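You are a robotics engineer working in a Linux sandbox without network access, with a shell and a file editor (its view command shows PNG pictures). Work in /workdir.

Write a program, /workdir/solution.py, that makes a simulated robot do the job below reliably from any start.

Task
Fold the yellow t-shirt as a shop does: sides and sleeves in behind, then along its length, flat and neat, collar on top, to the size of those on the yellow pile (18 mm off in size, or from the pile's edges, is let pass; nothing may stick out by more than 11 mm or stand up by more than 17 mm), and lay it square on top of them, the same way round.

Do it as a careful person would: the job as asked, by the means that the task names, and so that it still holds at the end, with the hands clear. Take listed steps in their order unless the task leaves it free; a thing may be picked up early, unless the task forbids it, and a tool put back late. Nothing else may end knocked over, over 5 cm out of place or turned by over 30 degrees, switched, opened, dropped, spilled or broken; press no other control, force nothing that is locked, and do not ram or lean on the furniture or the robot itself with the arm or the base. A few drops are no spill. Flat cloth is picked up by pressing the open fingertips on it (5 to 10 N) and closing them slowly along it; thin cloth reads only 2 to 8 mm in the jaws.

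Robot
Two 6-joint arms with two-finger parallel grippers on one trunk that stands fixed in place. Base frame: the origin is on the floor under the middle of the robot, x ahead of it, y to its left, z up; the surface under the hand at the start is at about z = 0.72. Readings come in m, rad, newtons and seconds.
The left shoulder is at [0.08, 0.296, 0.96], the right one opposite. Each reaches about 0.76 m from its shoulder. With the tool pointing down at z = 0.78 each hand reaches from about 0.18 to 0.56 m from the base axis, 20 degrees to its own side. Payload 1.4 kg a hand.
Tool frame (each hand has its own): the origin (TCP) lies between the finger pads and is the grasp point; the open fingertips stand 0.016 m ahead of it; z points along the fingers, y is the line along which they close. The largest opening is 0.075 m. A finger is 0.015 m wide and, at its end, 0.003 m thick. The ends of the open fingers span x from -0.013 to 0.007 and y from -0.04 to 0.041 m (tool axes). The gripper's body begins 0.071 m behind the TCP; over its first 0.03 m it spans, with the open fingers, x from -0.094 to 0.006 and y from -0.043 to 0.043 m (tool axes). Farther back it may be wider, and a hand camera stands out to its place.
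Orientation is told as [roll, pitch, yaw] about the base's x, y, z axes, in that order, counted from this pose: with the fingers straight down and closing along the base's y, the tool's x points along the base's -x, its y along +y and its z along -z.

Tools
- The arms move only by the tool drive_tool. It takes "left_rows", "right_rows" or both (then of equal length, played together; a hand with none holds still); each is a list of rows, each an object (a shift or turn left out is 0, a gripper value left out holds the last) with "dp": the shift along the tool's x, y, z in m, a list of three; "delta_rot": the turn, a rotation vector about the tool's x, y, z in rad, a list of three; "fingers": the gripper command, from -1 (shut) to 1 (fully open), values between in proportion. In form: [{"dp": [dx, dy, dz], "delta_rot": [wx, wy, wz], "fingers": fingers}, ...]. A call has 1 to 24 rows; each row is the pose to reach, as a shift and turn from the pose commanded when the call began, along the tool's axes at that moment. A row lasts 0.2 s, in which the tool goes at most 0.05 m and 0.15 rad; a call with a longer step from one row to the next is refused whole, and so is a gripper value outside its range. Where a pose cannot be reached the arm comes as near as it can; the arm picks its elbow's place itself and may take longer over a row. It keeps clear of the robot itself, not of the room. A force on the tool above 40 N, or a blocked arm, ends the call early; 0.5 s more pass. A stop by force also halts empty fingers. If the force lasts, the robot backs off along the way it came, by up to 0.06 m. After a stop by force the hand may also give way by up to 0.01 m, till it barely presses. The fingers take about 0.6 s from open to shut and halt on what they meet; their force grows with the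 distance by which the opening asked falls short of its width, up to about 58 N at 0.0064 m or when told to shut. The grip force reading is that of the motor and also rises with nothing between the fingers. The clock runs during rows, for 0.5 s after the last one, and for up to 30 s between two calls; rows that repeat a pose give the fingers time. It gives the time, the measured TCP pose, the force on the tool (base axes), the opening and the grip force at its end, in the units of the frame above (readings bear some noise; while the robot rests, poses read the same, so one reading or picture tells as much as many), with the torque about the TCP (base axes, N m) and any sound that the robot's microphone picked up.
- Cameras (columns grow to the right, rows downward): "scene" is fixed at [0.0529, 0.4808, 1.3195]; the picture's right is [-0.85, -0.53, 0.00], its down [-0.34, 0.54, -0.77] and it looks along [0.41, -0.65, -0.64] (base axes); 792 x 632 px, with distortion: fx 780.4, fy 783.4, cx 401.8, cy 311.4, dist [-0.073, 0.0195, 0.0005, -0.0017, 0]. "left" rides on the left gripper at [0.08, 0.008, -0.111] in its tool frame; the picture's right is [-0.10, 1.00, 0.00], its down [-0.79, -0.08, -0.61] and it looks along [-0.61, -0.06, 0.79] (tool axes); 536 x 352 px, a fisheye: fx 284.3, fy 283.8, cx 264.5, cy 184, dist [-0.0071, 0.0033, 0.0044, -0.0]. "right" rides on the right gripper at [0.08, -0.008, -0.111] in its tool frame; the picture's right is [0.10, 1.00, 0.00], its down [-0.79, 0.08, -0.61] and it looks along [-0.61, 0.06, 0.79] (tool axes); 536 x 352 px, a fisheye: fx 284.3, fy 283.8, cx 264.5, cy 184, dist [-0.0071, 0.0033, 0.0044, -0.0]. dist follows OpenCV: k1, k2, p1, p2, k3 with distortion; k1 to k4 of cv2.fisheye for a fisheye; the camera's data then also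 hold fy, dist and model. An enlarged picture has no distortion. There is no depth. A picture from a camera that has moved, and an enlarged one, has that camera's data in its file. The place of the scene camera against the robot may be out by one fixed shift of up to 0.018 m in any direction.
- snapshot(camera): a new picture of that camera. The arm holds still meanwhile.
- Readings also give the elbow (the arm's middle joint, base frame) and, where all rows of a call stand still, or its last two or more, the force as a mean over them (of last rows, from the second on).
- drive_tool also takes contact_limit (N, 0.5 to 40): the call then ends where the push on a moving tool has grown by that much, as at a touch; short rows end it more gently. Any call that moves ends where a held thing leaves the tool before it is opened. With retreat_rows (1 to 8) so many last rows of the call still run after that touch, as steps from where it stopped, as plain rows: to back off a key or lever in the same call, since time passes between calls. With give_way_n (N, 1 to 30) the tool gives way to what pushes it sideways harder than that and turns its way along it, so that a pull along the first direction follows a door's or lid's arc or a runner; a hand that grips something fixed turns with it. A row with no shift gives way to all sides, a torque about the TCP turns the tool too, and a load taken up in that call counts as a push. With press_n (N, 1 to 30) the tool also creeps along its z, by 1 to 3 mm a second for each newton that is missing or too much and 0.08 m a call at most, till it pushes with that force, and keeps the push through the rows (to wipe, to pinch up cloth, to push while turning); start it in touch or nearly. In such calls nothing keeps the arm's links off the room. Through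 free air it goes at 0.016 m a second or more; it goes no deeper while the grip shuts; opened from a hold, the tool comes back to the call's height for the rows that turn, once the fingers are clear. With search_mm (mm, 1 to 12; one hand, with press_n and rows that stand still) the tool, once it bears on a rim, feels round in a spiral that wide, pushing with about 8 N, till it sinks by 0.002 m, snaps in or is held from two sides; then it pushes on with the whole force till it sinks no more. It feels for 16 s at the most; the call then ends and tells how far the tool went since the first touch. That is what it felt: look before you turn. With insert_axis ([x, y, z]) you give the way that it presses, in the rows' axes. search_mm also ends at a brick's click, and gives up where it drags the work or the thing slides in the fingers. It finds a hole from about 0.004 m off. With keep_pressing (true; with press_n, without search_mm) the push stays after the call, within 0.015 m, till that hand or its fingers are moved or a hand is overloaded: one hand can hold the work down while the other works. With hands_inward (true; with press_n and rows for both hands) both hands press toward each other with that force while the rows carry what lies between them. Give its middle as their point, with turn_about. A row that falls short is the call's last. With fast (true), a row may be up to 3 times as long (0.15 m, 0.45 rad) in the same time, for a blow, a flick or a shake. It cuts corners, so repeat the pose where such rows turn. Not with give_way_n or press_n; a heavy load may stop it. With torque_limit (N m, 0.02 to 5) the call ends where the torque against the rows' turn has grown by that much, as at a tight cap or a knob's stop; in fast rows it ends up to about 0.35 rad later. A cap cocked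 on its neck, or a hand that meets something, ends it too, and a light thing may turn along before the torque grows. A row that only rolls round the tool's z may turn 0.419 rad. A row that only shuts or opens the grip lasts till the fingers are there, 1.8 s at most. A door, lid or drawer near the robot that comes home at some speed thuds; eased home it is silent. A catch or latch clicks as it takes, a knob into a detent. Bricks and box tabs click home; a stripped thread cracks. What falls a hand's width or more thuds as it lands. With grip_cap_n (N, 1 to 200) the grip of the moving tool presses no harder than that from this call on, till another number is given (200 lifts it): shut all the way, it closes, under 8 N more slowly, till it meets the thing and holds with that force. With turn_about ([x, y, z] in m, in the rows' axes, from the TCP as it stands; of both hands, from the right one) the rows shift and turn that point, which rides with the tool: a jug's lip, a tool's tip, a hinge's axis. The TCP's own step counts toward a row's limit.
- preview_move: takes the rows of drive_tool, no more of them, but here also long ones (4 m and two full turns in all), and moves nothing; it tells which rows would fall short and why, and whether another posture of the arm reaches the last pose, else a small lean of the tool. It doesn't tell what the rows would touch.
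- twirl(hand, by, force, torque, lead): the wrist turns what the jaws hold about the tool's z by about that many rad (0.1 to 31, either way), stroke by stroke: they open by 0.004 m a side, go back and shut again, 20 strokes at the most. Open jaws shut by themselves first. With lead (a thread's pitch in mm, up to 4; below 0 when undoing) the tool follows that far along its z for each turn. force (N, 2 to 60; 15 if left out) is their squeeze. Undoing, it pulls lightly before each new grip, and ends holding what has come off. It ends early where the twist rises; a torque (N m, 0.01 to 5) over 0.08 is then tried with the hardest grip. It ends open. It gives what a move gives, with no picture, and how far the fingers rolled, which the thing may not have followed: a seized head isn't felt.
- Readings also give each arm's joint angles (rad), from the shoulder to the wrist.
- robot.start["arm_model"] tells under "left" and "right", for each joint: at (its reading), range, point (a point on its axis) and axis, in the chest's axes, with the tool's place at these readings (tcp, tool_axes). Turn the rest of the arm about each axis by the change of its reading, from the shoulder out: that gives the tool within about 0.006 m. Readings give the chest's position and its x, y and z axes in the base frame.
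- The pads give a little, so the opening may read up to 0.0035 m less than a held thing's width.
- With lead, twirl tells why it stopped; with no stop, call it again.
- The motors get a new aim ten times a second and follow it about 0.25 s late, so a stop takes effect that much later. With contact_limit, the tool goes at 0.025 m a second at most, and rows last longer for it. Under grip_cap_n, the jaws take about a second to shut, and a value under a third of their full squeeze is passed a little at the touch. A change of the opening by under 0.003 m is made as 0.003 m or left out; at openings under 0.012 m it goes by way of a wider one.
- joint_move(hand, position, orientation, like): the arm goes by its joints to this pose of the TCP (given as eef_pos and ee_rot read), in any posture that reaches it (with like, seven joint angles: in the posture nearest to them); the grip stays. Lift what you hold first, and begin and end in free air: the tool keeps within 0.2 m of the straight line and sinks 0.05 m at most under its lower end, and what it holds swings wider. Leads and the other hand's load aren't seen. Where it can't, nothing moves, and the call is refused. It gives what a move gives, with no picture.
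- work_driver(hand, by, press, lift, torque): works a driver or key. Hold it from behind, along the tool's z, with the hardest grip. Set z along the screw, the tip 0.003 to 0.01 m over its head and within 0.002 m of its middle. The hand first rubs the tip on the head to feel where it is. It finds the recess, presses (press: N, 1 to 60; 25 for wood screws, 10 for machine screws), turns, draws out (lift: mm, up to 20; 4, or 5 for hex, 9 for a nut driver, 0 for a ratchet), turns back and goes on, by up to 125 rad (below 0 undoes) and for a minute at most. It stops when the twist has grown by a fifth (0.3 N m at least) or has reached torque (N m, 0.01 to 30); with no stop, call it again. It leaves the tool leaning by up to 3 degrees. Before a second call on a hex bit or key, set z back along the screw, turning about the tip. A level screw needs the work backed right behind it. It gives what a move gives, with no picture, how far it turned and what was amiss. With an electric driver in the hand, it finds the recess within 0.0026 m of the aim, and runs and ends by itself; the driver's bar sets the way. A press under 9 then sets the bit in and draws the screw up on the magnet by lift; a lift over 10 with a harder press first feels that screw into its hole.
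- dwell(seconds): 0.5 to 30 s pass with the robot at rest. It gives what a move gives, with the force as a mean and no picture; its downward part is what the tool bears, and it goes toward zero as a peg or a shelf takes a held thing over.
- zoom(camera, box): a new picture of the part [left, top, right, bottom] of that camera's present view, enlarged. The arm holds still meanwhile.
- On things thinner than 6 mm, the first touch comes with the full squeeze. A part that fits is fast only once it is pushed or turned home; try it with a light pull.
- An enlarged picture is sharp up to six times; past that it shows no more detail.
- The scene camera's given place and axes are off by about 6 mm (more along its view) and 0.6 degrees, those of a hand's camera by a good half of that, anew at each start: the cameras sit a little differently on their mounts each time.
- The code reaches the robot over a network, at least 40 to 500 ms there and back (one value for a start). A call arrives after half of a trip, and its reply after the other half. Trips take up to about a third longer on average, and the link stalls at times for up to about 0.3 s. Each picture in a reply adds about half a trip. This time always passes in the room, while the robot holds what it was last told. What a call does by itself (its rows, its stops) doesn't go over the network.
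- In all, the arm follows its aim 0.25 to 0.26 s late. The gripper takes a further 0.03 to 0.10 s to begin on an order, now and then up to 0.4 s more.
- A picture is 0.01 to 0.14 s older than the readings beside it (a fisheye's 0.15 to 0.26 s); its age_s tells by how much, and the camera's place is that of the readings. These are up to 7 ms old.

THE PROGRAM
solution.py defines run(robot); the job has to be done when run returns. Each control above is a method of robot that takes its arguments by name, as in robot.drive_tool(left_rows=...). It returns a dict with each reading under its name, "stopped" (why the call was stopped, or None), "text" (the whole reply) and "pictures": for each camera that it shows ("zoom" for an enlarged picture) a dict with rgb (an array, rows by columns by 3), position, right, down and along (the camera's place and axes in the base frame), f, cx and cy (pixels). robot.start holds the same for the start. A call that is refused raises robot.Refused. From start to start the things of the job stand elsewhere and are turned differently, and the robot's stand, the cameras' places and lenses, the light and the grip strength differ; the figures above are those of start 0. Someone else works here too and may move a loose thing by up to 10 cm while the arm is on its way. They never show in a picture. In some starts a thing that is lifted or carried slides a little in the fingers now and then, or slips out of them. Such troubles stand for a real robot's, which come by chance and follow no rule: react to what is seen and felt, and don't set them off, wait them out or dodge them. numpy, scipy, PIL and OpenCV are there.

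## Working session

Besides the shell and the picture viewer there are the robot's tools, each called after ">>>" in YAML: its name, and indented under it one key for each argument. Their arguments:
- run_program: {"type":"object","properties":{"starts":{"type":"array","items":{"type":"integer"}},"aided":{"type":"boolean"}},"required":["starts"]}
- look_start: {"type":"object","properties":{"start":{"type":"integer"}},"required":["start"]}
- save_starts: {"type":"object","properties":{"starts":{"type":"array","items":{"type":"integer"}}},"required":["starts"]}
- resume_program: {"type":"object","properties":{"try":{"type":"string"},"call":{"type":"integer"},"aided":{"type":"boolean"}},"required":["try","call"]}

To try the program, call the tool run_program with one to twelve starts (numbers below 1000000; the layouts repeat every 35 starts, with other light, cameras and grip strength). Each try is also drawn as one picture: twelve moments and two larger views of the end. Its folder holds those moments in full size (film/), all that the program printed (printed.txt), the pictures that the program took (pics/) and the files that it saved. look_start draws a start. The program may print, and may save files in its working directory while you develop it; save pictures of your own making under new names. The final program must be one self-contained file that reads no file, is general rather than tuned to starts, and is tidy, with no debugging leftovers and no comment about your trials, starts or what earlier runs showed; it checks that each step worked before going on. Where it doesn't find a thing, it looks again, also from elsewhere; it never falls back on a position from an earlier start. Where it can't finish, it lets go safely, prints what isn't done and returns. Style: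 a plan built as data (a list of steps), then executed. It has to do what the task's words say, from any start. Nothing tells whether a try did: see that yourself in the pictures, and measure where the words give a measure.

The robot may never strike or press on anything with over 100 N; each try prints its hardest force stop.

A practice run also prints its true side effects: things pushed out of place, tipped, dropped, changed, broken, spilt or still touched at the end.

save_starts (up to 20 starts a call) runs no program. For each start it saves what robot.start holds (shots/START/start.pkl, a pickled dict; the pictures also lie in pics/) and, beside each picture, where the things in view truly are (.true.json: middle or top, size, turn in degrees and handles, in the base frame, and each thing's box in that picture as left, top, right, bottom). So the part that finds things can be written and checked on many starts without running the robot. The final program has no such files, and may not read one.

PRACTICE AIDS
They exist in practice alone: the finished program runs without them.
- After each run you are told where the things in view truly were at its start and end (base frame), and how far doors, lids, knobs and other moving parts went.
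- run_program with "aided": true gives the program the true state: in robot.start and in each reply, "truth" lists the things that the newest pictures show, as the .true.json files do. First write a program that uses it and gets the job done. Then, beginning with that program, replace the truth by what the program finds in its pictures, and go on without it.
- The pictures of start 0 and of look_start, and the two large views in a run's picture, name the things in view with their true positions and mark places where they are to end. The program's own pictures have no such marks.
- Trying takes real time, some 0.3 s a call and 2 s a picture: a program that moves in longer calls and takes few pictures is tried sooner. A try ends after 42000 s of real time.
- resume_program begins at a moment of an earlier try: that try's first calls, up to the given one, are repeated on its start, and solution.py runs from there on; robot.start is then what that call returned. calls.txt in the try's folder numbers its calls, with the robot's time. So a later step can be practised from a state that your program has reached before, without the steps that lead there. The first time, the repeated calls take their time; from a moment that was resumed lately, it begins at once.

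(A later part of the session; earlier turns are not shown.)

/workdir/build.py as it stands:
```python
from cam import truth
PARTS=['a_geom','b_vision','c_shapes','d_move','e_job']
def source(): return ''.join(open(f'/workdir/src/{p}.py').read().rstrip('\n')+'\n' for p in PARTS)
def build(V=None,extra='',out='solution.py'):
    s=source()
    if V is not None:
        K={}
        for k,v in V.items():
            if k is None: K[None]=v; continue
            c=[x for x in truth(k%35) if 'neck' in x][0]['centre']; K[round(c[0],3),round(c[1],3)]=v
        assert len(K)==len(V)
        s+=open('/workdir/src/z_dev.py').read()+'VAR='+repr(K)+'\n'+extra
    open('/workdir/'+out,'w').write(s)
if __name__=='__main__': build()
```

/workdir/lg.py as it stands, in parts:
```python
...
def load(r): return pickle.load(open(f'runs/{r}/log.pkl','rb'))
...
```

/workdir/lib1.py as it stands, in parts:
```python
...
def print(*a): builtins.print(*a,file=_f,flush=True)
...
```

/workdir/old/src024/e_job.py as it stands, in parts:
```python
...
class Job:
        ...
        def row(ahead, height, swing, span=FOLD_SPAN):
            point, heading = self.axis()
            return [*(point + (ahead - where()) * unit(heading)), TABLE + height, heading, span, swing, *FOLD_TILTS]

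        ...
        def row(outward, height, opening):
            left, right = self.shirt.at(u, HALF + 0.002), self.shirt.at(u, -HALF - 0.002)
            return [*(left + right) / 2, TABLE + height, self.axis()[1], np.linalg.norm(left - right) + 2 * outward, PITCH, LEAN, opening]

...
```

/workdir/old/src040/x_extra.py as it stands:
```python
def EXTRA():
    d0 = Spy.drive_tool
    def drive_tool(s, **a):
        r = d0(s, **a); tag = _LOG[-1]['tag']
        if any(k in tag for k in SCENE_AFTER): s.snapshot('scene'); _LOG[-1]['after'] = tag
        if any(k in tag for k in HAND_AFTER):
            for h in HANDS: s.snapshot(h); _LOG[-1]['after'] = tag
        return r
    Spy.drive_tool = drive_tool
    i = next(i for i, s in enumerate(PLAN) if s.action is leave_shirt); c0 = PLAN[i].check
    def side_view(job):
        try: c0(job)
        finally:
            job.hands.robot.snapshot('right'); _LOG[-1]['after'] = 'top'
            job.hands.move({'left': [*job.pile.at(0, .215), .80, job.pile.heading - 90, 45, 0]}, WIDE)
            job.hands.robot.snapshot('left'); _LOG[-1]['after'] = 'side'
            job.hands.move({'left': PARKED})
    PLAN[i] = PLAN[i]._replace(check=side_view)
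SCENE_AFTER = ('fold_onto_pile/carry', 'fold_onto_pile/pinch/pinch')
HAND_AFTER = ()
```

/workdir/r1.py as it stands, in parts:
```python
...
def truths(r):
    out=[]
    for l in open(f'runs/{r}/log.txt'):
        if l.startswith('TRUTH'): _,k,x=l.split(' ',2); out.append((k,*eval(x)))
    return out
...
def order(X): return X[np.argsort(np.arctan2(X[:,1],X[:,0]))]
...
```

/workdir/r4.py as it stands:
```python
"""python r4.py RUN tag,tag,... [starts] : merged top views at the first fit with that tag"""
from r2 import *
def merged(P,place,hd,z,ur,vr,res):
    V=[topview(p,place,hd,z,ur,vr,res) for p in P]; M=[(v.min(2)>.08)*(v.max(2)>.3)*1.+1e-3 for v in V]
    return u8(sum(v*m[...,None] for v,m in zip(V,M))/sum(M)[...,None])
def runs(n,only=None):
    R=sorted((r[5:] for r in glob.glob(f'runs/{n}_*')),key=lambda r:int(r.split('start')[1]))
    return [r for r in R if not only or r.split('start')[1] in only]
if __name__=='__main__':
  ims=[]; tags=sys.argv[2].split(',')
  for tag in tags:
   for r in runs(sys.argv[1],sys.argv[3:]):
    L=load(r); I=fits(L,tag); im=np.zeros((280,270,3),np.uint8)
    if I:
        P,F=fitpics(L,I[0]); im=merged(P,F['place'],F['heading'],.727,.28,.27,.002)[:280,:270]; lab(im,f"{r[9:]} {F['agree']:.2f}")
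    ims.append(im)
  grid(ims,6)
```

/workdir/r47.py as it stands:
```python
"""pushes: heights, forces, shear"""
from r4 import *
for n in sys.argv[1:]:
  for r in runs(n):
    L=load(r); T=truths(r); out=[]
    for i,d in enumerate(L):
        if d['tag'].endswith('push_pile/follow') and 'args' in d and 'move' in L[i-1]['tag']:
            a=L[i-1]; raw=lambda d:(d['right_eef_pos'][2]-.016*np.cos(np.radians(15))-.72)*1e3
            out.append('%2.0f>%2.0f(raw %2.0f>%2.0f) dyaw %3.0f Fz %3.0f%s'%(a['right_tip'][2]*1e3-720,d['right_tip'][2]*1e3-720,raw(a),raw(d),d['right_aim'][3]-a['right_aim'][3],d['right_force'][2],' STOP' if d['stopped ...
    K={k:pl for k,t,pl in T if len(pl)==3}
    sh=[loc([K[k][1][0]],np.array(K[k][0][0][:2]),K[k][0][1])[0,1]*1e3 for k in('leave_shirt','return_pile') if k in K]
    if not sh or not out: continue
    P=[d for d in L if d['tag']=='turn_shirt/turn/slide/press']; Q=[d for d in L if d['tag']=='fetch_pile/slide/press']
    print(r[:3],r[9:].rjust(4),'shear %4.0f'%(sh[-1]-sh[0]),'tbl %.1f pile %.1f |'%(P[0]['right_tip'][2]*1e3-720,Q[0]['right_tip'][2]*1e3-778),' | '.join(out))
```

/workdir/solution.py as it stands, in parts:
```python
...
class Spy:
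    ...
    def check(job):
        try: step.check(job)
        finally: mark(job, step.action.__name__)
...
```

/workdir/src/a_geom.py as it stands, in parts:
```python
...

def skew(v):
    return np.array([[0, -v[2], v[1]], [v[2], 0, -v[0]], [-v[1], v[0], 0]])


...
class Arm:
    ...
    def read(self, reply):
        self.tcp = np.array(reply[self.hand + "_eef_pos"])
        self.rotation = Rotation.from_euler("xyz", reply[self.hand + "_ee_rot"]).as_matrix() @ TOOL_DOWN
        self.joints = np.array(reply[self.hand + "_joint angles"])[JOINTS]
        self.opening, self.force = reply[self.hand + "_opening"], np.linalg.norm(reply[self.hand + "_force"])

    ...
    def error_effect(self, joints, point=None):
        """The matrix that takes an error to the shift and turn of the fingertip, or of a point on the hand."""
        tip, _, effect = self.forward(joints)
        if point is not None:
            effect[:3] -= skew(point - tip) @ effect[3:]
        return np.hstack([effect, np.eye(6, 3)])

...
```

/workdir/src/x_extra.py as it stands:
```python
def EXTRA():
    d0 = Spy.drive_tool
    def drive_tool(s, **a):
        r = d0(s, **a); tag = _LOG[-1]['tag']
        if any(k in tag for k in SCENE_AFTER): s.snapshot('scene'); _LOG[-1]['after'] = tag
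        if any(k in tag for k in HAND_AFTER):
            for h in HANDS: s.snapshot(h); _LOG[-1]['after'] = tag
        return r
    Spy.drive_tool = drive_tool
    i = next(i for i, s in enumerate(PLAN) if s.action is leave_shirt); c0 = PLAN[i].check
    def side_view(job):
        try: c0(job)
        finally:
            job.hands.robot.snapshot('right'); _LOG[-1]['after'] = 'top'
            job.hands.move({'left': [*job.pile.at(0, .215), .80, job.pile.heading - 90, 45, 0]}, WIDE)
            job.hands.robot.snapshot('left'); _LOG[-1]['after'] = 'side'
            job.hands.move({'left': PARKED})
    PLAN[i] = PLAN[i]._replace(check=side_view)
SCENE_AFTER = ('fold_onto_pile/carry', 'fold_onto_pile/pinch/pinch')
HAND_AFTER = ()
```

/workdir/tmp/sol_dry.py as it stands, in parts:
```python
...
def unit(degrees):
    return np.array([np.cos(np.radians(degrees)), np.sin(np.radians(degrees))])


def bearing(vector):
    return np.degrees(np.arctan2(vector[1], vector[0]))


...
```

```bash
cd /workdir; sed -i 's/^def skew(v):/def cross_matrix(v):/; s/effect\[:3\] -= skew(point - tip)/effect[:3] -= cross_matrix(point - tip)/' src/a_geom.py; grep -ln "[^_.]skew(" *.py | head; python -c "import d3; d3.check({5:{}})"; cat > mk23.py <<'E'
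from build import *
build({None:dict(SCENE_AFTER=(),HAND_AFTER=())},open('src/x_extra.py').read())
E
python mk23.py; tail -3 solution.py
```

```text
solution.py
5 5 clock 174 cpu 2.8 []
     ORI right return_pile/push_pile/move/follow/<genexpr>/_aims 20 [ 4.30e-01 -6.00e-02  8.70e-01  9.05e+01 -1.60e+01  0.00e+00]
    PLAN[i] = PLAN[i]._replace(check=side_view)
SCENE_AFTER = ('fold_onto_pile/carry', 'fold_onto_pile/pinch/pinch')
HAND_AFTER = ()
```

>>> run_program:
  starts: [1049,1066,1107,1290,1440,1463,1474,1502,1519,1523,1543,1566]
  aided: true

```text
start 1049: the program ran to its end; ended at 202 s after 112 calls; force stops 0; side effects: none; picture: runs/041_start1049/film.png
truly, at the start (base frame, m): yellow t-shirt middle [0.439, 0.097, 0.722], its own corners (two of the hem, then the upper outer ends) [[0.173, 0.27, 0.722], [0.187, -0.095, 0.723], [0.576, -0.172, 0.723], [0.555, 0.376, 0.723]], the middle of its top edge [0.663, 0.106, 0.722], 100% lying open; folded yellow t-shirt middle [0.316, -0.333, 0.772], turned -96.0 degrees; folded yellow t-shirt middle [0.325, -0.34, 0.751], turned -95.0 degrees; folded yellow t-shirt middle [0.319, -0.336, 0.73], turned -98.0 degrees; red tape gun middle [0.364, 0.514, 0.749], turned 10.0 degrees
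truly, at the end (base frame, m): yellow t-shirt middle [0.333, -0.337, 0.795], its own corners (two of the hem, then the upper outer ends) [[0.454, -0.298, 0.786], [0.404, -0.382, 0.791], [0.371, -0.385, 0.8], [0.377, -0.377, 0.811]], the middle of its top edge [0.458, -0.364, 0.783], 30% lying open; folded yellow t-shirt middle [0.343, -0.338, 0.772], turned -103.0 degrees; folded yellow t-shirt middle [0.351, -0.35, 0.751], turned -102.0 degrees; folded yellow t-shirt middle [0.348, -0.337, 0.73], turned -104.0 degrees; red tape gun middle [0.364, 0.514, 0.749], turned 10.0 degrees
truly, parts that move: brown carton right top flap turns from 90 (shut) to 0 (open) degrees: -0 at the start, -0 to -0 on the way, -0 at the end

start 1066: the program ran to its end; ended at 193 s after 111 calls; force stops 0; side effects: none; picture: runs/041_start1066/film.png
truly, at the start (base frame, m): yellow t-shirt middle [0.458, 0.095, 0.722], its own corners (two of the hem, then the upper outer ends) [[0.199, 0.278, 0.722], [0.198, -0.087, 0.723], [0.584, -0.18, 0.722], [0.585, 0.369, 0.723]], the middle of its top edge [0.682, 0.094, 0.722], 100% lying open; folded yellow t-shirt middle [0.355, -0.312, 0.772], turned -74.0 degrees; folded yellow t-shirt middle [0.367, -0.307, 0.751], turned -73.0 degrees; red tape gun middle [0.364, 0.564, 0.749], turned 10.0 degrees; folded yellow t-shirt middle [0.36, -0.303, 0.73], turned -75.0 degrees
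truly, at the end (base frame, m): yellow t-shirt middle [0.359, -0.312, 0.794], its own corners (two of the hem, then the upper outer ends) [[0.431, -0.244, 0.785], [0.448, -0.326, 0.787], [0.426, -0.264, 0.787], [0.434, -0.325, 0.797]], the middle of its top edge [0.492, -0.293, 0.783], 30% lying open; folded yellow t-shirt middle [0.371, -0.308, 0.772], turned -81.0 degrees; folded yellow t-shirt middle [0.384, -0.303, 0.751], turned -80.0 degrees; folded yellow t-shirt middle [0.377, -0.299, 0.73], turned -83.0 degrees; red tape gun middle [0.364, 0.564, 0.749], turned 10.0 degrees

start 1107: the program ran to its end; ended at 185 s after 107 calls; force stops 0; side effects: none; picture: runs/041_start1107/film.png
truly, at the start (base frame, m): yellow t-shirt middle [0.483, 0.021, 0.722], its own corners (two of the hem, then the upper outer ends) [[0.237, 0.222, 0.722], [0.211, -0.142, 0.723], [0.589, -0.262, 0.723], [0.63, 0.285, 0.723]], the middle of its top edge [0.706, 0.005, 0.722], 100% lying open; folded yellow t-shirt middle [0.315, -0.384, 0.772], turned -100.0 degrees; folded yellow t-shirt middle [0.323, -0.394, 0.751], turned -99.0 degrees; folded yellow t-shirt middle [0.318, -0.389, 0.73], turned -101.0 degrees; red tape gun middle [0.364, 0.464, 0.749], turned 10.0 degrees
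truly, at the end (base frame, m): yellow t-shirt middle [0.322, -0.384, 0.795], its own corners (two of the hem, then the upper outer ends) [[0.414, -0.356, 0.787], [0.409, -0.431, 0.788], [0.369, -0.377, 0.794], [0.375, -0.431, 0.806]], the middle of its top edge [0.448, -0.421, 0.781], 30% lying open; folded yellow t-shirt middle [0.331, -0.383, 0.772], turned -103.0 degrees; folded yellow t-shirt middle [0.339, -0.395, 0.751], turned -102.0 degrees; folded yellow t-shirt middle [0.335, -0.389, 0.73], turned -105.0 degrees; red tape gun middle [0.364, 0.464, 0.749], turned 10.0 degrees
truly, parts that move: brown carton right top flap turns from 90 (shut) to 0 (open) degrees: -0 at the start, -0 to -0 on the way, -0 at the end

start 1290: the program ran to its end; ended at 195 s after 114 calls; force stops 0; side effects: none; picture: runs/041_start1290/film.png
truly, at the start (base frame, m): yellow t-shirt middle [0.475, -0.042, 0.722], its own corners (two of the hem, then the upper outer ends) [[0.227, 0.157, 0.722], [0.204, -0.207, 0.723], [0.584, -0.324, 0.723], [0.619, 0.224, 0.723]], the middle of its top edge [0.699, -0.056, 0.722], 100% lying open; folded yellow t-shirt middle [0.396, -0.445, 0.772], turned -106.0 degrees; folded yellow t-shirt middle [0.404, -0.456, 0.751], turned -105.0 degrees; red tape gun middle [0.414, 0.414, 0.749], turned 10.0 degrees; folded yellow t-shirt middle [0.4, -0.447, 0.73], turned -107.0 degrees
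truly, at the end (base frame, m): yellow t-shirt middle [0.398, -0.439, 0.794], its own corners (two of the hem, then the upper outer ends) [[0.488, -0.381, 0.798], [0.491, -0.508, 0.791], [0.456, -0.439, 0.794], [0.456, -0.464, 0.803]], the middle of its top edge [0.524, -0.46, 0.778], 31% lying open; folded yellow t-shirt middle [0.401, -0.442, 0.772], turned -98.0 degrees; folded yellow t-shirt middle [0.41, -0.45, 0.751], turned -96.0 degrees; folded yellow t-shirt middle [0.405, -0.446, 0.73], turned -99.0 degrees; red tape gun middle [0.414, 0.414, 0.749], turned 10.0 degrees; brown carton right bottom flap middle [0.308, 0.645, 0.724], turned to -0.0 degrees (shut 90.0, open 0.0); brown carton right wall middle [0.39, 0.645, 0.724], turned to 2.0 degrees (shut 90.0, open 0.0)
truly, parts that move: brown carton right top flap turns from 90 (shut) to 0 (open) degrees: -0 at the start, -0 to -0 on the way, -0 at the end; brown carton right wall turns from 90 (shut) to 0 (open) degrees: 2 at the start, 2 to 2 on the way, 2 at the end; brown carton right bottom flap turns from 90 (shut) to 0 (open) degrees: -0 at the start, -0 to -0 on the way, -0 at the end; brown carton back wall turns from 90 (shut) to 0 (open) degrees: 178 at the start, 178 to 178 on the way, 178 at the end

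start 1440: the program ran to its end; ended at 197 s after 114 calls; force stops 0; side effects: none; picture: runs/041_start1440/film.png
truly, at the start (base frame, m): yellow t-shirt middle [0.42, -0.006, 0.722], its own corners (two of the hem, then the upper outer ends) [[0.163, 0.18, 0.722], [0.158, -0.185, 0.723], [0.543, -0.282, 0.723], [0.551, 0.266, 0.723]], the middle of its top edge [0.644, -0.01, 0.722], 100% lying open; folded yellow t-shirt middle [0.328, -0.399, 0.772], turned -76.0 degrees; folded yellow t-shirt middle [0.34, -0.393, 0.751], turned -75.0 degrees; folded yellow t-shirt middle [0.333, -0.389, 0.73], turned -78.0 degrees; red tape gun middle [0.364, 0.464, 0.749], turned 10.0 degrees
truly, at the end (base frame, m): yellow t-shirt middle [0.349, -0.4, 0.796], its own corners (two of the hem, then the upper outer ends) [[0.428, -0.367, 0.792], [0.427, -0.4, 0.792], [0.409, -0.375, 0.79], [0.404, -0.413, 0.812]], the middle of its top edge [0.469, -0.38, 0.781], 29% lying open; folded yellow t-shirt middle [0.352, -0.402, 0.772], turned -84.0 degrees; folded yellow t-shirt middle [0.365, -0.397, 0.751], turned -83.0 degrees; folded yellow t-shirt middle [0.359, -0.395, 0.73], turned -86.0 degrees; red tape gun middle [0.364, 0.464, 0.749], turned 10.0 degrees

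start 1463: the program ran to its end; ended at 192 s after 107 calls; force stops 0; side effects: none; picture: runs/041_start1463/film.png
truly, at the start (base frame, m): yellow t-shirt middle [0.487, 0.04, 0.722], its own corners (two of the hem, then the upper outer ends) [[0.252, 0.253, 0.722], [0.206, -0.109, 0.723], [0.578, -0.248, 0.723], [0.647, 0.296, 0.723]], the middle of its top edge [0.709, 0.011, 0.722], 100% lying open; folded yellow t-shirt middle [0.314, -0.41, 0.772], turned -96.0 degrees; folded yellow t-shirt middle [0.322, -0.417, 0.751], turned -95.0 degrees; folded yellow t-shirt middle [0.317, -0.413, 0.73], turned -97.0 degrees; red tape gun middle [0.364, 0.464, 0.749], turned 10.0 degrees
truly, at the end (base frame, m): yellow t-shirt middle [0.318, -0.417, 0.797], its own corners (two of the hem, then the upper outer ends) [[0.392, -0.389, 0.789], [0.387, -0.464, 0.799], [0.38, -0.448, 0.796], [0.377, -0.438, 0.806]], the middle of its top edge [0.439, -0.441, 0.784], 31% lying open; folded yellow t-shirt middle [0.329, -0.418, 0.772], turned -103.0 degrees; folded yellow t-shirt middle [0.337, -0.43, 0.751], turned -102.0 degrees; folded yellow t-shirt middle [0.333, -0.423, 0.73], turned -104.0 degrees; red tape gun middle [0.364, 0.464, 0.749], turned 10.0 degrees

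start 1474: the program ran to its end; ended at 214 s after 122 calls; force stops 0; side effects: none; picture: runs/041_start1474/film.png
truly, at the start (base frame, m): yellow t-shirt middle [0.434, 0.064, 0.722], its own corners (two of the hem, then the upper outer ends) [[0.173, 0.245, 0.722], [0.175, -0.12, 0.723], [0.562, -0.21, 0.723], [0.559, 0.339, 0.723]], the middle of its top edge [0.658, 0.065, 0.722], 100% lying open; folded yellow t-shirt middle [0.31, -0.403, 0.772], turned -90.0 degrees; folded yellow t-shirt middle [0.321, -0.404, 0.751], turned -89.0 degrees; folded yellow t-shirt middle [0.313, -0.4, 0.73], turned -92.0 degrees; red tape gun middle [0.364, 0.464, 0.749], turned 10.0 degrees
truly, at the end (base frame, m): yellow t-shirt middle [0.317, -0.403, 0.793], its own corners (two of the hem, then the upper outer ends) [[0.416, -0.353, 0.793], [0.415, -0.486, 0.787], [0.389, -0.405, 0.79], [0.376, -0.423, 0.795]], the middle of its top edge [0.441, -0.423, 0.783], 31% lying open; folded yellow t-shirt middle [0.324, -0.409, 0.772], turned -100.0 degrees; folded yellow t-shirt middle [0.333, -0.418, 0.751], turned -98.0 degrees; folded yellow t-shirt middle [0.329, -0.413, 0.73], turned -100.0 degrees; red tape gun middle [0.364, 0.464, 0.749], turned 10.0 degrees
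truly, parts that move: brown carton right top flap turns from 90 (shut) to 0 (open) degrees: -0 at the start, -0 to -0 on the way, -0 at the end

start 1502: the program ran to its end; ended at 196 s after 115 calls; force stops 0; side effects: none; picture: runs/041_start1502/film.png
truly, at the start (base frame, m): yellow t-shirt middle [0.45, 0.039, 0.722], its own corners (two of the hem, then the upper outer ends) [[0.172, 0.192, 0.722], [0.212, -0.171, 0.723], [0.606, -0.22, 0.723], [0.546, 0.325, 0.723]], the middle of its top edge [0.673, 0.063, 0.722], 100% lying open; folded yellow t-shirt middle [0.321, -0.368, 0.772], turned -97.0 degrees; folded yellow t-shirt middle [0.33, -0.375, 0.751], turned -96.0 degrees; folded yellow t-shirt middle [0.325, -0.371, 0.73], turned -98.0 degrees; red tape gun middle [0.364, 0.464, 0.749], turned 10.0 degrees
truly, at the end (base frame, m): yellow t-shirt middle [0.342, -0.378, 0.793], its own corners (two of the hem, then the upper outer ends) [[0.453, -0.348, 0.787], [0.432, -0.467, 0.788], [0.397, -0.381, 0.794], [0.391, -0.408, 0.802]], the middle of its top edge [0.464, -0.406, 0.782], 32% lying open; folded yellow t-shirt middle [0.346, -0.377, 0.772], turned -103.0 degrees; folded yellow t-shirt middle [0.355, -0.39, 0.751], turned -102.0 degrees; folded yellow t-shirt middle [0.351, -0.382, 0.73], turned -103.0 degrees; red tape gun middle [0.364, 0.464, 0.749], turned 10.0 degrees
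truly, parts that move: brown carton right top flap turns from 90 (shut) to 0 (open) degrees: -0 at the start, -0 to -0 on the way, -0 at the end; brown carton right wall turns from 90 (shut) to 0 (open) degrees: 2 at the start, 2 to 2 on the way, 2 at the end

start 1519: the program ran to its end; ended at 207 s after 119 calls; force stops 0; side effects: none; picture: runs/041_start1519/film.png
truly, at the start (base frame, m): yellow t-shirt middle [0.466, 0.065, 0.722], its own corners (two of the hem, then the upper outer ends) [[0.199, 0.237, 0.722], [0.214, -0.128, 0.723], [0.604, -0.204, 0.723], [0.581, 0.345, 0.723]], the middle of its top edge [0.69, 0.074, 0.722], 100% lying open; folded yellow t-shirt middle [0.336, -0.34, 0.772], turned -92.0 degrees; folded yellow t-shirt middle [0.346, -0.342, 0.751], turned -91.0 degrees; folded yellow t-shirt middle [0.339, -0.339, 0.73], turned -93.0 degrees; red tape gun middle [0.364, 0.514, 0.749], turned 10.0 degrees
truly, at the end (base frame, m): yellow t-shirt middle [0.34, -0.338, 0.794], its own corners (two of the hem, then the upper outer ends) [[0.443, -0.301, 0.791], [0.43, -0.388, 0.789], [0.413, -0.34, 0.798], [0.39, -0.383, 0.803]], the middle of its top edge [0.461, -0.349, 0.784], 29% lying open; folded yellow t-shirt middle [0.349, -0.347, 0.772], turned -97.0 degrees; folded yellow t-shirt middle [0.358, -0.354, 0.751], turned -96.0 degrees; folded yellow t-shirt middle [0.353, -0.351, 0.73], turned -99.0 degrees; red tape gun middle [0.364, 0.514, 0.749], turned 10.0 degrees
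truly, parts that move: brown carton right top flap turns from 90 (shut) to 0 (open) degrees: -0 at the start, -0 to -0 on the way, -0 at the end

start 1523: the program ran to its end; ended at 223 s after 129 calls; force stops 0; side effects: none; picture: runs/041_start1523/film.png
truly, at the start (base frame, m): yellow t-shirt middle [0.468, 0.053, 0.722], its own corners (two of the hem, then the upper outer ends) [[0.215, 0.244, 0.722], [0.202, -0.121, 0.723], [0.586, -0.226, 0.723], [0.604, 0.322, 0.723]], the middle of its top edge [0.692, 0.045, 0.722], 100% lying open; folded yellow t-shirt middle [0.326, -0.405, 0.772], turned -94.0 degrees; folded yellow t-shirt middle [0.335, -0.409, 0.751], turned -93.0 degrees; folded yellow t-shirt middle [0.329, -0.406, 0.73], turned -96.0 degrees
truly, at the end (base frame, m): yellow t-shirt middle [0.346, -0.4, 0.796], its own corners (two of the hem, then the upper outer ends) [[0.423, -0.365, 0.791], [0.442, -0.444, 0.793], [0.398, -0.427, 0.804], [0.41, -0.416, 0.806]], the middle of its top edge [0.469, -0.417, 0.78], 30% lying open; folded yellow t-shirt middle [0.349, -0.408, 0.772], turned -96.0 degrees; folded yellow t-shirt middle [0.358, -0.415, 0.751], turned -95.0 degrees; folded yellow t-shirt middle [0.353, -0.411, 0.73], turned -97.0 degrees; red tape gun middle [0.364, 0.464, 0.749], turned 10.0 degrees
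truly, parts that move: brown carton right top flap turns from 90 (shut) to 0 (open) degrees: -0 at the start, -0 to -0 on the way, -0 at the end

start 1543: the program ran to its end; ended at 221 s after 117 calls; force stops 0; side effects: none; picture: runs/041_start1543/film.png
truly, at the start (base frame, m): yellow t-shirt middle [0.506, -0.073, 0.722], its own corners (two of the hem, then the upper outer ends) [[0.275, 0.144, 0.722], [0.223, -0.217, 0.723], [0.593, -0.363, 0.723], [0.67, 0.18, 0.723]], the middle of its top edge [0.728, -0.105, 0.722], 100% lying open; red tape gun middle [0.414, 0.364, 0.749], turned 10.0 degrees; folded yellow t-shirt middle [0.475, -0.548, 0.772], turned -88.0 degrees; folded yellow t-shirt middle [0.488, -0.547, 0.751], turned -87.0 degrees; folded yellow t-shirt middle [0.479, -0.544, 0.73], turned -90.0 degrees
truly, at the end (base frame, m): yellow t-shirt middle [0.484, -0.541, 0.794], its own corners (two of the hem, then the upper outer ends) [[0.553, -0.459, 0.792], [0.6, -0.583, 0.787], [0.55, -0.512, 0.793], [0.548, -0.56, 0.8]], the middle of its top edge [0.61, -0.521, 0.777], 31% lying open; folded yellow t-shirt middle [0.487, -0.544, 0.772], turned -79.0 degrees; red tape gun middle [0.414, 0.364, 0.749], turned 10.0 degrees; folded yellow t-shirt middle [0.5, -0.538, 0.751], turned -78.0 degrees; folded yellow t-shirt middle [0.494, -0.534, 0.73], turned -80.0 degrees
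truly, parts that move: brown carton right top flap turns from 90 (shut) to 0 (open) degrees: -0 at the start, -0 to -0 on the way, -0 at the end; brown carton right wall turns from 90 (shut) to 0 (open) degrees: 2 at the start, 2 to 2 on the way, 2 at the end; brown carton right bottom flap turns from 90 (shut) to 0 (open) degrees: -0 at the start, -0 to -0 on the way, -0 at the end; brown carton back bottom flap turns from 90 (shut) to 0 (open) degrees: 0 at the start, 0 to 0 on the way, 0 at the end; brown carton back wall turns from 90 (shut) to 0 (open) degrees: 178 at the start, 178 to 178 on the way, 178 at the end; brown carton back top flap turns from 90 (shut) to 0 (open) degrees: 0 at the start, 0 to 0 on the way, 0 at the end

start 1566: the program ran to its end; ended at 202 s after 112 calls; force stops 0; side effects: none; picture: runs/041_start1566/film.png
truly, at the start (base frame, m): yellow t-shirt middle [0.481, 0.152, 0.722], its own corners (two of the hem, then the upper outer ends) [[0.219, 0.331, 0.722], [0.224, -0.034, 0.723], [0.612, -0.121, 0.723], [0.604, 0.428, 0.723]], the middle of its top edge [0.705, 0.155, 0.722], 100% lying open; folded yellow t-shirt middle [0.482, -0.344, 0.772], turned -86.0 degrees; folded yellow t-shirt middle [0.495, -0.34, 0.751], turned -85.0 degrees; folded yellow t-shirt middle [0.489, -0.338, 0.73], turned -88.0 degrees; red tape gun middle [0.414, 0.564, 0.749], turned 10.0 degrees
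truly, at the end (base frame, m): yellow t-shirt middle [0.479, -0.347, 0.794], its own corners (two of the hem, then the upper outer ends) [[0.557, -0.281, 0.796], [0.6, -0.391, 0.786], [0.539, -0.343, 0.788], [0.548, -0.337, 0.797]], the middle of its top edge [0.599, -0.337, 0.781], 31% lying open; folded yellow t-shirt middle [0.48, -0.352, 0.772], turned -80.0 degrees; folded yellow t-shirt middle [0.493, -0.347, 0.751], turned -79.0 degrees; folded yellow t-shirt middle [0.487, -0.343, 0.73], turned -82.0 degrees; red tape gun middle [0.414, 0.564, 0.749], turned 10.0 degrees
truly, parts that move: brown carton right top flap turns from 90 (shut) to 0 (open) degrees: -0 at the start, -0 to -0 on the way, -0 at the end
```

```bash
cd /workdir; python r7.py 041 | grep -v strip; python r47.py 041; cat > r50.py <<'E'
from r4 import *
for r in runs(sys.argv[1]):
    K=[l.split()[1] for l in open(f'runs/{r}/log.txt') if l.startswith('SKEW')]; out=[]
    for k,t,pl in truths(r):
        if k in('lay','leave_shirt','return_pile') and t and pl:
            o,h=np.array(pl[-1][0][:2]),pl[-1][1]; C=order(loc(t['corners'],o,h))*1e3
            out.append('%s %3d(%3d,%4d) near %3d(%3d) top %.3f'%(k[:3],(C[2,1]+C[1,1])/2,C[2,1],C[1,1],(C[3,1]+C[0,1])/2,C[3,0]-C[0,0],t['top_z']))
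    print(r[9:],K,' | '.join(out))
E
python r50.py 041
```

```text
1049 [(), ()] jaws [(6.2, 7.0)] []
    laid  (-123 -105) ( 110 -104) ( 107  110) (-117  100) own ( 100   62   4) (  69  -29  10) (  38  -39  18) (  42  -31  29) ( 117    0   1) 0.817 W 206 215 mid -2 3 pile [4, 9] -7
1066 [(), ()] jaws [(5.7, 6.1)] []
    laid  (-128  -94) ( 110 -115) ( 100  116) (-128   83) own (  68   54   3) (  73  -29   5) (  60   35   6) (  59  -25  15) ( 122   -3   1) 0.813 W 178 231 mid -5 0 pile [2, 10] -1
1107 [(), ()] jaws [(5.3, 6.2)] []
    laid  (-115  -97) ( 109 -114) ( 107  107) (-118   90) own (  75   45   5) (  86  -29   6) (  35   14  12) (  54  -37  24) ( 123  -10  -1) 0.814 W 187 222 mid -3 -3 pile [3, 9] -5
1290 [(), ()] jaws [(5.0, 6.2)] []
    laid  (-112  -97) ( 114 -115) ( 116  109) (-119   98) own (  77   71  16) (  97  -52  10) (  53    9  12) (  56  -15  21) ( 123   -1  -4) 0.815 W 196 224 mid 0 -2 pile [2, 9] -3
1440 [(), ()] jaws [(5.8, 6.1)] []
    laid  (-103 -103) ( 117 -113) ( 110  107) (-113   96) own (  79   27  10) (  74   -7   9) (  60   19   8) (  49  -16  29) ( 118    9  -1) 0.821 W 199 220 mid -3 -2 pile [3, 9] -3
1463 [(), ()] jaws [(6.4, 5.9)] []
    laid  (-111 -113) ( 106 -113) ( 107  109) (-120  101) own (  55   42   7) (  67  -32  17) (  56  -18  15) (  51   -8  24) ( 113    1   2) 0.823 W 215 222 mid -5 -1 pile [3, 9] -5
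1474 [(), ()] jaws [(6.6, 5.9)] []
    laid  (-119  -88) ( 107 -115) (  93  130) (-119  102) own (  80   70  11) ( 102  -59   5) (  63   14   8) (  53   -4  13) ( 117    6   1) 0.813 W 191 245 mid 7 7 pile [3, 9] -3
1502 [(), ()] jaws [(6.9, 5.3)] []
    laid  (-120  -94) ( 106 -125) ( 112  110) (-110  107) own (  97   50   5) ( 103  -69   6) (  50    6  12) (  50  -20  20) ( 120   -3   1) 0.812 W 202 236 mid 6 -7 pile [3, 9] -4
1519 [(), ()] jaws [(6.6, 6.1)] []
    laid  (-123  -81) ( 105 -103) (  99  122) (-121   98) own (  88   56   9) (  85  -31   7) (  62   14  16) (  44  -30  22) ( 111   10   2) 0.814 W 180 226 mid 8 9 pile [2, 9] -3
    laid  (-103  -94) ( 111 -105) ( 110  120) (-119  107) own (  69   49   9) (  95  -27  11) (  50  -14  23) (  62   -1  25) ( 120    2  -1) 0.822 W 201 225 mid 6 7 pile [3, 10] 0
1543 [(), ()] jaws [(5.8, 6.5)] []
    laid  (-111  -86) ( 117 -110) ( 116  104) (-120   95) own (  80   73  10) ( 103  -59   5) (  67   21  11) (  56  -26  18) ( 124    0  -5) 0.815 W 181 215 mid 4 -3 pile [7, 13] 6
1566 [(), ()] jaws [(5.5, 5.7)] []
    laid  (-107  -97) ( 101 -124) ( 106  126) (-109  107) own (  88   56  14) ( 112  -59   4) (  60   -1   6) (  69    2  15) ( 121   -5  -1) 0.815 W 204 250 mid 4 1 pile [7, 14] 6
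041 1049 shear   -9 tbl 3.5 pile -2.2 |  6>12(raw 12>17) dyaw  -9 Fz   2 | 10>12(raw 19>20) dyaw   8 Fz   5
041 1066 shear   -2 tbl 1.9 pile -1.3 |  8> 9(raw  8> 9) dyaw  -6 Fz  -1 |  9> 8(raw 10> 8) dyaw   9 Fz  -1
041 1107 shear   -2 tbl 1.2 pile -1.7 |  7>11(raw 10>14) dyaw -10 Fz   4 |  8>10(raw 13>14) dyaw   6 Fz   2
041 1290 shear    0 tbl 1.1 pile -2.0 |  9> 7(raw 13>10) dyaw   2 Fz  -0 |  7>11(raw 10>14) dyaw  -3 Fz   1
041 1440 shear    0 tbl 1.6 pile -0.8 |  8> 8(raw 13>12) dyaw -10 Fz  -1 |  9> 7(raw 11> 9) dyaw   9 Fz  -2
041 1463 shear   -3 tbl 1.4 pile -2.3 |  7>13(raw 13>18) dyaw -10 Fz   3 |  9>12(raw 15>17) dyaw   6 Fz   8
041 1474 shear   -2 tbl 2.8 pile -2.1 |  7>11(raw 10>14) dyaw  -9 Fz   1 |  8>11(raw 14>15) dyaw   1 Fz   1 |  9>11(raw 14>16) dyaw   9 Fz   2
041 1502 shear   -4 tbl 3.2 pile -2.6 |  7>12(raw 10>15) dyaw  -9 Fz   2 |  8>11(raw 11>14) dyaw   8 Fz   4
041 1519 shear    1 tbl 2.6 pile -2.0 |  7> 8(raw  5> 6) dyaw -10 Fz  -2 |  8> 9(raw  5> 5) dyaw  -1 Fz  -1 |  8> 8(raw  5> 6) dyaw   7 Fz  -2
041 1523 shear   -1 tbl 8.1 pile -2.0 |  8>11(raw 10>14) dyaw  -9 Fz   2 |  9>10(raw 10>12) dyaw   9 Fz   6
041 1543 shear   -1 tbl 4.6 pile -3.0 |  6> 9(raw  8>10) dyaw  -2 Fz   0 |  7>13(raw  8>14) dyaw   2 Fz   1
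041 1566 shear   -2 tbl 4.2 pile -1.7 |  9>10(raw 13>13) dyaw   0 Fz   1 |  9>10(raw 16>17) dyaw   0 Fz   1
1049 ['9.5', '-2.5'] lay  11(114, -91) near  -2( -2) top 0.823 | lay   3(110,-104) near  -2(  6) top 0.822 | lea   3(110,-104) near  -2(  5) top 0.817 | ret   4(111,-103) near  -4(  3) top 0.817
1066 ['-8.5', '4.5'] lay  -7(104,-119) near  -5(  5) top 0.817 | lay   0(116,-116) near  -5( -4) top 0.820 | lea   0(116,-115) near  -5(  0) top 0.813 | ret   0(116,-115) near  -4(  0) top 0.813
1107 ['-5.5'] lay  -3(107,-114) near  -1( -5) top 0.818 | lea  -3(107,-114) near  -3( -2) top 0.814 | ret  -2(108,-114) near  -4( -2) top 0.814
1290 ['-18.5', '-3.5'] lay -21( 89,-131) near   1(  0) top 0.818 | lay  -3(109,-116) near   3( -8) top 0.819 | lea  -2(109,-115) near   0( -7) top 0.815 | ret  -2(110,-114) near   1( -8) top 0.815
1440 ['-17.5', '-2.5'] lay -13( 94,-120) near   0(  5) top 0.819 | lay  -2(106,-112) near  -2(-10) top 0.820 | lea  -2(107,-113) near  -3( -9) top 0.821 | ret  -1(109,-111) near  -3(-10) top 0.820
1463 ['-2.5'] lay  -3(106,-113) near  -4( -2) top 0.823 | lea  -1(109,-113) near  -5( -8) top 0.823 | ret   0(111,-113) near  -5( -9) top 0.823
1474 ['-9.5', '2.5'] lay  -3(117,-123) near   5( -5) top 0.817 | lay   7(131,-116) near   4(-11) top 0.817 | lea   7(130,-115) near   7(  0) top 0.813 | ret   7(129,-115) near   7(  0) top 0.813
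1502 ['12.5', '-1.5'] lay   2(119,-115) near   2( -7) top 0.820 | lay  -7(111,-125) near   1(  3) top 0.820 | lea  -7(110,-125) near   6(  9) top 0.812 | ret  -6(111,-124) near   5(  8) top 0.812
1519 ['-10.5', '-1.5'] lay  -6(101,-114) near   6( 13) top 0.818 | lay   9(122,-103) near   4( -2) top 0.818 | lea   9(122,-103) near   8(  2) top 0.814 | ret  10(122,-102) near   7(  0) top 0.814
1523 ['8.5', '-8.5'] lay   6(112, -99) near   9(-12) top 0.819 | lay  -9(101,-119) near   4(-11) top 0.821 | lea   7(120,-105) near   6(-16) top 0.822 | ret   7(119,-103) near   7(-15) top 0.821
1543 ['-9.5', '0.5'] lay  -2(109,-114) near   3( -6) top 0.817 | lay  -3(104,-111) near   4(-16) top 0.817 | lea  -3(104,-110) near   4( -9) top 0.815 | ret  -4(103,-112) near   4( -7) top 0.815
1566 ['-8.5', '0.5'] lay  -3(115,-122) near   1(-10) top 0.818 | lay   0(126,-125) near   2(-16) top 0.817 | lea   1(126,-124) near   4( -1) top 0.815 | ret   1(126,-124) near   5(  0) top 0.815
```

View /workdir/v/m.jpg

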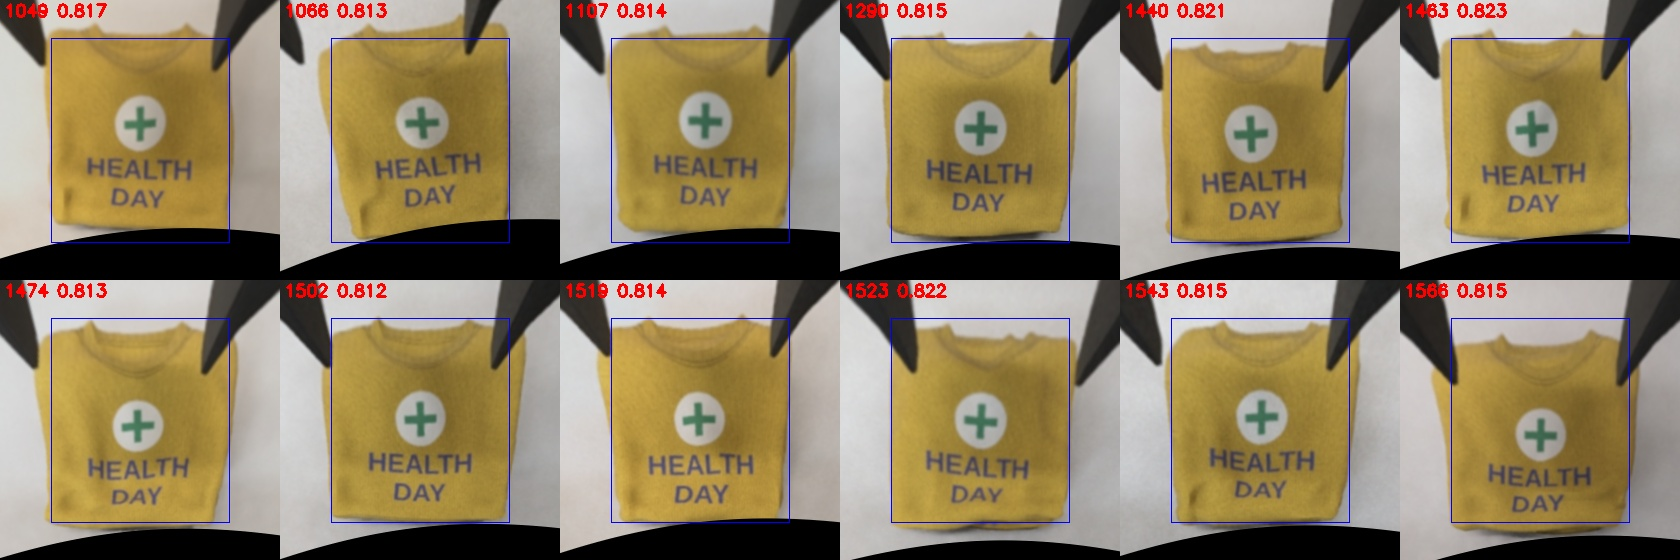

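```bash
cd /workdir; cat > r51.py <<'E'
from r4 import *
for n in sys.argv[1:]:
  R=[]
  for r in runs(n):
    T=truths(r); row={}
    for k,t,pl in T:
        if not t: continue
        if k in('fold_sides','turn_strip'):
            nk=np.array(t['neck'][:2]); c=np.array(t['centre'][:2]); h=bearing(nk-c); o=nk-unit(h)*.2435
            C=order(loc(t['corners'],o,h))*1e3; O=loc(t['own_corners'],o,h)*1e3
            row[k]=(C[2,1]-C[1,1],C[3,1]-C[0,1],O[2,1],O[3,1],C[2,1],C[1,1])
        if k in('lay','fold_onto_pile') and pl and 'lay' not in row:
            o,h=np.array(pl[-1][0][:2]),pl[-1][1]; C=order(loc(t['corners'],o,h))*1e3; O=loc(t['own_corners'],o,h)*1e3
            row['lay']=(C[2,1]-C[1,1],C[3,1]-C[0,1],C[2,0],C[1,0],O[2,1],O[3,1])
    if len(row)==3:
        L=load(r); F=[F for d in L if d['tag'].startswith('snap fold_onto_pile') for F in d.get('fits',[]) if F['shape']=='STRIP'][-1]; w=F['warp']*1e3
        R.append([int(r[9:]),*row['fold_sides'][:2],*row['turn_strip'][:4],212+w[2,1]-w[3,1],202+w[1,1]-w[4,1],*row['lay']])
  R=np.array(R); np.set_printoptions(linewidth=200,suppress=True); print(n,'start | sides: sh hem | strip: sh hem sleeveR sleeveL | seen sh mid | lay: sh near uL uR slR slL'); print(np.round(R).astype(int)); print(np.round(R.mean(0))[1:],'\n',np.round(R.std(0))[1:]); print('corr',np.round(np.corrcoef(R.T)[9]*100)[1:])
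E
python r51.py 038 040 041; grep -h "^SIDE_PINCHES\|^FOLD_SPAN\|^FOLD_TILT" old/src0*/e_job.py; ls old
```

```text
038 start | sides: sh hem | strip: sh hem sleeveR sleeveL | seen sh mid | lay: sh near uL uR slR slL
[[1049  198  216  198  215   37  -49  212  223  213  208  108  112  -28  -33]
 [1066  194  213  186  203   62  -56  210  197  225  189  109   99   10  -41]
 [1107  176  205  176  198   48  -54  215  206  212  184  103  112   17  -37]
 [1290  192  215  202  211   43  -57  214  213  223  186  107  115   11  -38]
 [1440  201  216  202  202   36  -46  217  212  203  198  104  111  -22  -30]
 [1463  203  208  210  203   36  -55  223  217  232  194  101  106    6  -14]
 [1474  220  224  222  208   39  -43  231  222  231  211   99  113    9    6]
 [1502  207  217  207  215   31  -44  225  224  217  208  106  120    0  -17]
 [1519  195  210  195  205   61  -46  212  204  215  186  115   91   -6   -7]
 [1523  206  231  205  191   37  -61  237  205  230  176  115  104    1  -10]
 [1543  191  213  198  199   41  -47  220  206  197  193  104  113   -7  -21]
 [1566  194  219  195  211   62  -53  209  214  208  193  109  110  -16  -51]]
[198. 216. 200. 205.  45. -51. 219. 212. 217. 194. 107. 109.  -2. -24.] 
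 [10.  7. 11.  7. 11.  5.  8.  8. 11. 10.  5.  8. 14. 16.]
corr [ 50.  31.  40.  -5. -10. -41.  46.   8. 100. -10.   1. -22.  57.  41.]
040 start | sides: sh hem | strip: sh hem sleeveR sleeveL | seen sh mid | lay: sh near uL uR slR slL
[[1049  200  218  201  216   54  -61  209  220  205  201   97  113  -33  -39]
 [1066  196  213  195  190   56  -56  214  196  226  178  119   95    7  -44]
 [1107  209  201  209  198   47  -53  220  214  241  195  113  101    5  -14]
 [1290  191  215  193  209   49  -56  212  212  240  200  106  103   13  -36]
 [1440  194  215  195  196   41  -48  213  206  230  191  104  111    4  -22]
 [1463  205  217  212  212   34  -57  224  231  219  215  119  104   -1  -47]
 [1474  211  225  219  207   41  -44  229  216  235  211  102  106    4    6]
 [1502  203  212  210  213   36  -50  223  227  222  218  110  118  -12    2]
 [1519  200  211  203  198   53  -43  219  202  225  191  109   98   -8  -40]
 [1523  201  215  202  205   40  -61  217  216  216  212  102  126    5  -23]
 [1543  200  216  209  201   33  -54  223  212  220  197  122   91    0  -38]
 [1566  198  213  207  217   41  -42  221  218  235  212  104  115  -10   -3]]
[201. 214. 205. 205.  44. -52. 219. 214. 226. 202. 109. 107.  -2. -25.] 
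 [ 6.  5.  8.  8.  8.  6.  6.  9. 10. 11.  7. 10. 12. 18.]
corr [  3. -34.   3. -22.   3.  55.  25. -26. 100. -13.   7. -25.  64.  43.]
041 start | sides: sh hem | strip: sh hem sleeveR sleeveL | seen sh mid | lay: sh near uL uR slR slL
[[1049  195  216  195  217   34  -58  216  223  206  200  105  114  -31  -38]
 [1066  194  217  187  200   63  -54  212  196  224  189  110  111   25  -47]
 [1107  187  202  191  201   31  -51  212  207  223  200  106  109   14  -37]
 [1290  195  219  196  218   48  -58  217  214  221  194  121   99    1  -36]
 [1440  195  215  195  203   54  -57  212  207  215  198  116  109   18  -43]
 [1463  204  212  211  210   31  -54  228  224  220  217  107  104  -18  -10]
 [1474  208  211  204  200   48  -51  222  203  241  190   98  102   14  -14]
 [1502  208  215  208  213   37  -44  224  217  235  210  108  112   21  -13]
 [1519  186  205  187  204   57  -60  207  193  217  185  109  101    6  -46]
 [1523  202  231  205  215   49  -58  219  213  212  195  117  116  -15  -17]
 [1543  183  216  193  200   37  -53  217  206  224  190  107  112   17  -40]
 [1566  195  215  195  206   45  -45  213  212  238  208  108   97   -7  -14]]
[196. 215. 197. 207.  45. -54. 217. 210. 223. 198. 109. 107.   4. -30.] 
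 [ 8.  7.  8.  7. 10.  5.  6.  9. 10.  9.  6.  6. 17. 14.]
corr [ 36. -22.  22. -39.   1.  81.  25. -17. 100.  16. -45. -49.  47.  51.]
SIDE_PINCHES = {"left": (0.1965, 0.095), "right": (HEM + 0.045, 0.095)}
FOLD_SPAN, FOLD_TILTS = 0.16, (25, 20)
SIDE_PINCHES = [(0.208, 0.095), (HEM + 0.025, 0.095)]
FOLD_SPAN, FOLD_TILTS, FOLD_OPENING, FOLD_FORCE = 0.16, (25, 20), 0.05, 15
SIDE_PINCHES = [(0.208, 0.106), (HEM + 0.025, 0.095)]
FOLD_SPAN, FOLD_TILTS, FOLD_OPENING, FOLD_FORCE = 0.165, (25, 25), 0.05, 12
SIDE_PINCHES = [(0.208, 0.106), (HEM + 0.025, 0.095)]
FOLD_SPAN, FOLD_TILTS, FOLD_OPENING, FOLD_FORCE = 0.165, (25, 25), 0.05, 12
SIDE_PINCHES = [(0.208, 0.106), (HEM + 0.025, 0.095)]
FOLD_SPAN, FOLD_TILTS, FOLD_OPENING, FOLD_FORCE = 0.165, (25, 25), 0.05, 12
SIDE_PINCHES = [(0.208, 0.101), (HEM + 0.025, 0.101)]
FOLD_SPAN, FOLD_TILT, FOLD_OPENING, FOLD_FORCE = 0.10, 34, 0.05, 12
SIDE_PINCHES = [(0.208, 0.101), (HEM + 0.025, 0.101)]
FOLD_SPAN, FOLD_TILT, FOLD_OPENING, FOLD_FORCE = 0.10, 34, 0.05, 12
SIDE_PINCHES = [(0.208, 0.101), (HEM + 0.025, 0.101)]
FOLD_SPAN, FOLD_TILT, FOLD_OPENING, FOLD_FORCE = 0.10, 34, 0.05, 12
SIDE_PINCHES = [(0.208, 0.100), (HEM + 0.025, 0.108)]     # on the left fold, at the shoulder and at the hem
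FOLD_SPAN, FOLD_OPENING = 0.135, 0.05
FOLD_TILT, HANG_TILT = 24, 24         # the hands tilt further while the strip hangs, which keeps its sides shut
SIDE_PINCHES = [(0.208, 0.098), (HEM + 0.025, 0.109)]     # on the left fold, at the shoulder and at the hem
FOLD_SPAN, FOLD_OPENING, FOLD_STAGES = 0.135, 0.05, 2
FOLD_TILT, HANG_TILT = 24, 24         # the hands tilt further while the strip hangs, which keeps its sides shut
SIDE_PINCHES = [(0.208, 0.100), (HEM + 0.025, 0.109)]     # on the left fold, at the shoulder and at the hem
FOLD_SPAN, FOLD_OPENING = 0.135, 0.06
FOLD_TILT, HANG_TILT = 24, 24         # the hands tilt further while the strip hangs, which keeps its sides shut
SIDE_PINCHES = [(0.208, 0.100), (HEM + 0.025, 0.109)]     # on the left fold, at the shoulder and at the hem
FOLD_SPAN, FOLD_OPENING = 0.135, 0.06
FOLD_TILT, HANG_TILT = 24, 24         # the hands tilt further while the strip hangs, which keeps its sides shut
SIDE_PINCHES = [(0.208, 0.100), (HEM + 0.025, 0.109)]     # on the left fold, at the shoulder and at the hem
FOLD_SPAN, FOLD_OPENING = 0.135, 0.06
FOLD_TILT, HANG_TILT = 24, 24         # the hands tilt further while the strip hangs, which keeps its sides shut
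SIDE_PINCHES = [(0.208, 0.100), (HEM + 0.025, 0.109)]     # on the left fold, at the shoulder and at the hem
FOLD_SPAN, FOLD_OPENING = 0.135, 0.06
FOLD_TILT, HANG_TILT = 24, 24         # the hands tilt further while the strip hangs, which keeps its sides shut
SIDE_PINCHES = [(0.208, 0.100), (HEM + 0.025, 0.109)]     # on the left fold, at the shoulder and at the hem
FOLD_SPAN, LAY_SPAN, FOLD_OPENING = 0.135, 0.141, 0.06
FOLD_TILT, HANG_TILT = 24, 48         # the hands tilt further while the strip hangs, which keeps its sides shut
src014
src017
src019
src021
src023
src024
src027
src028
src028b
src030
src034
src036
src037
src038
src039
src040
```

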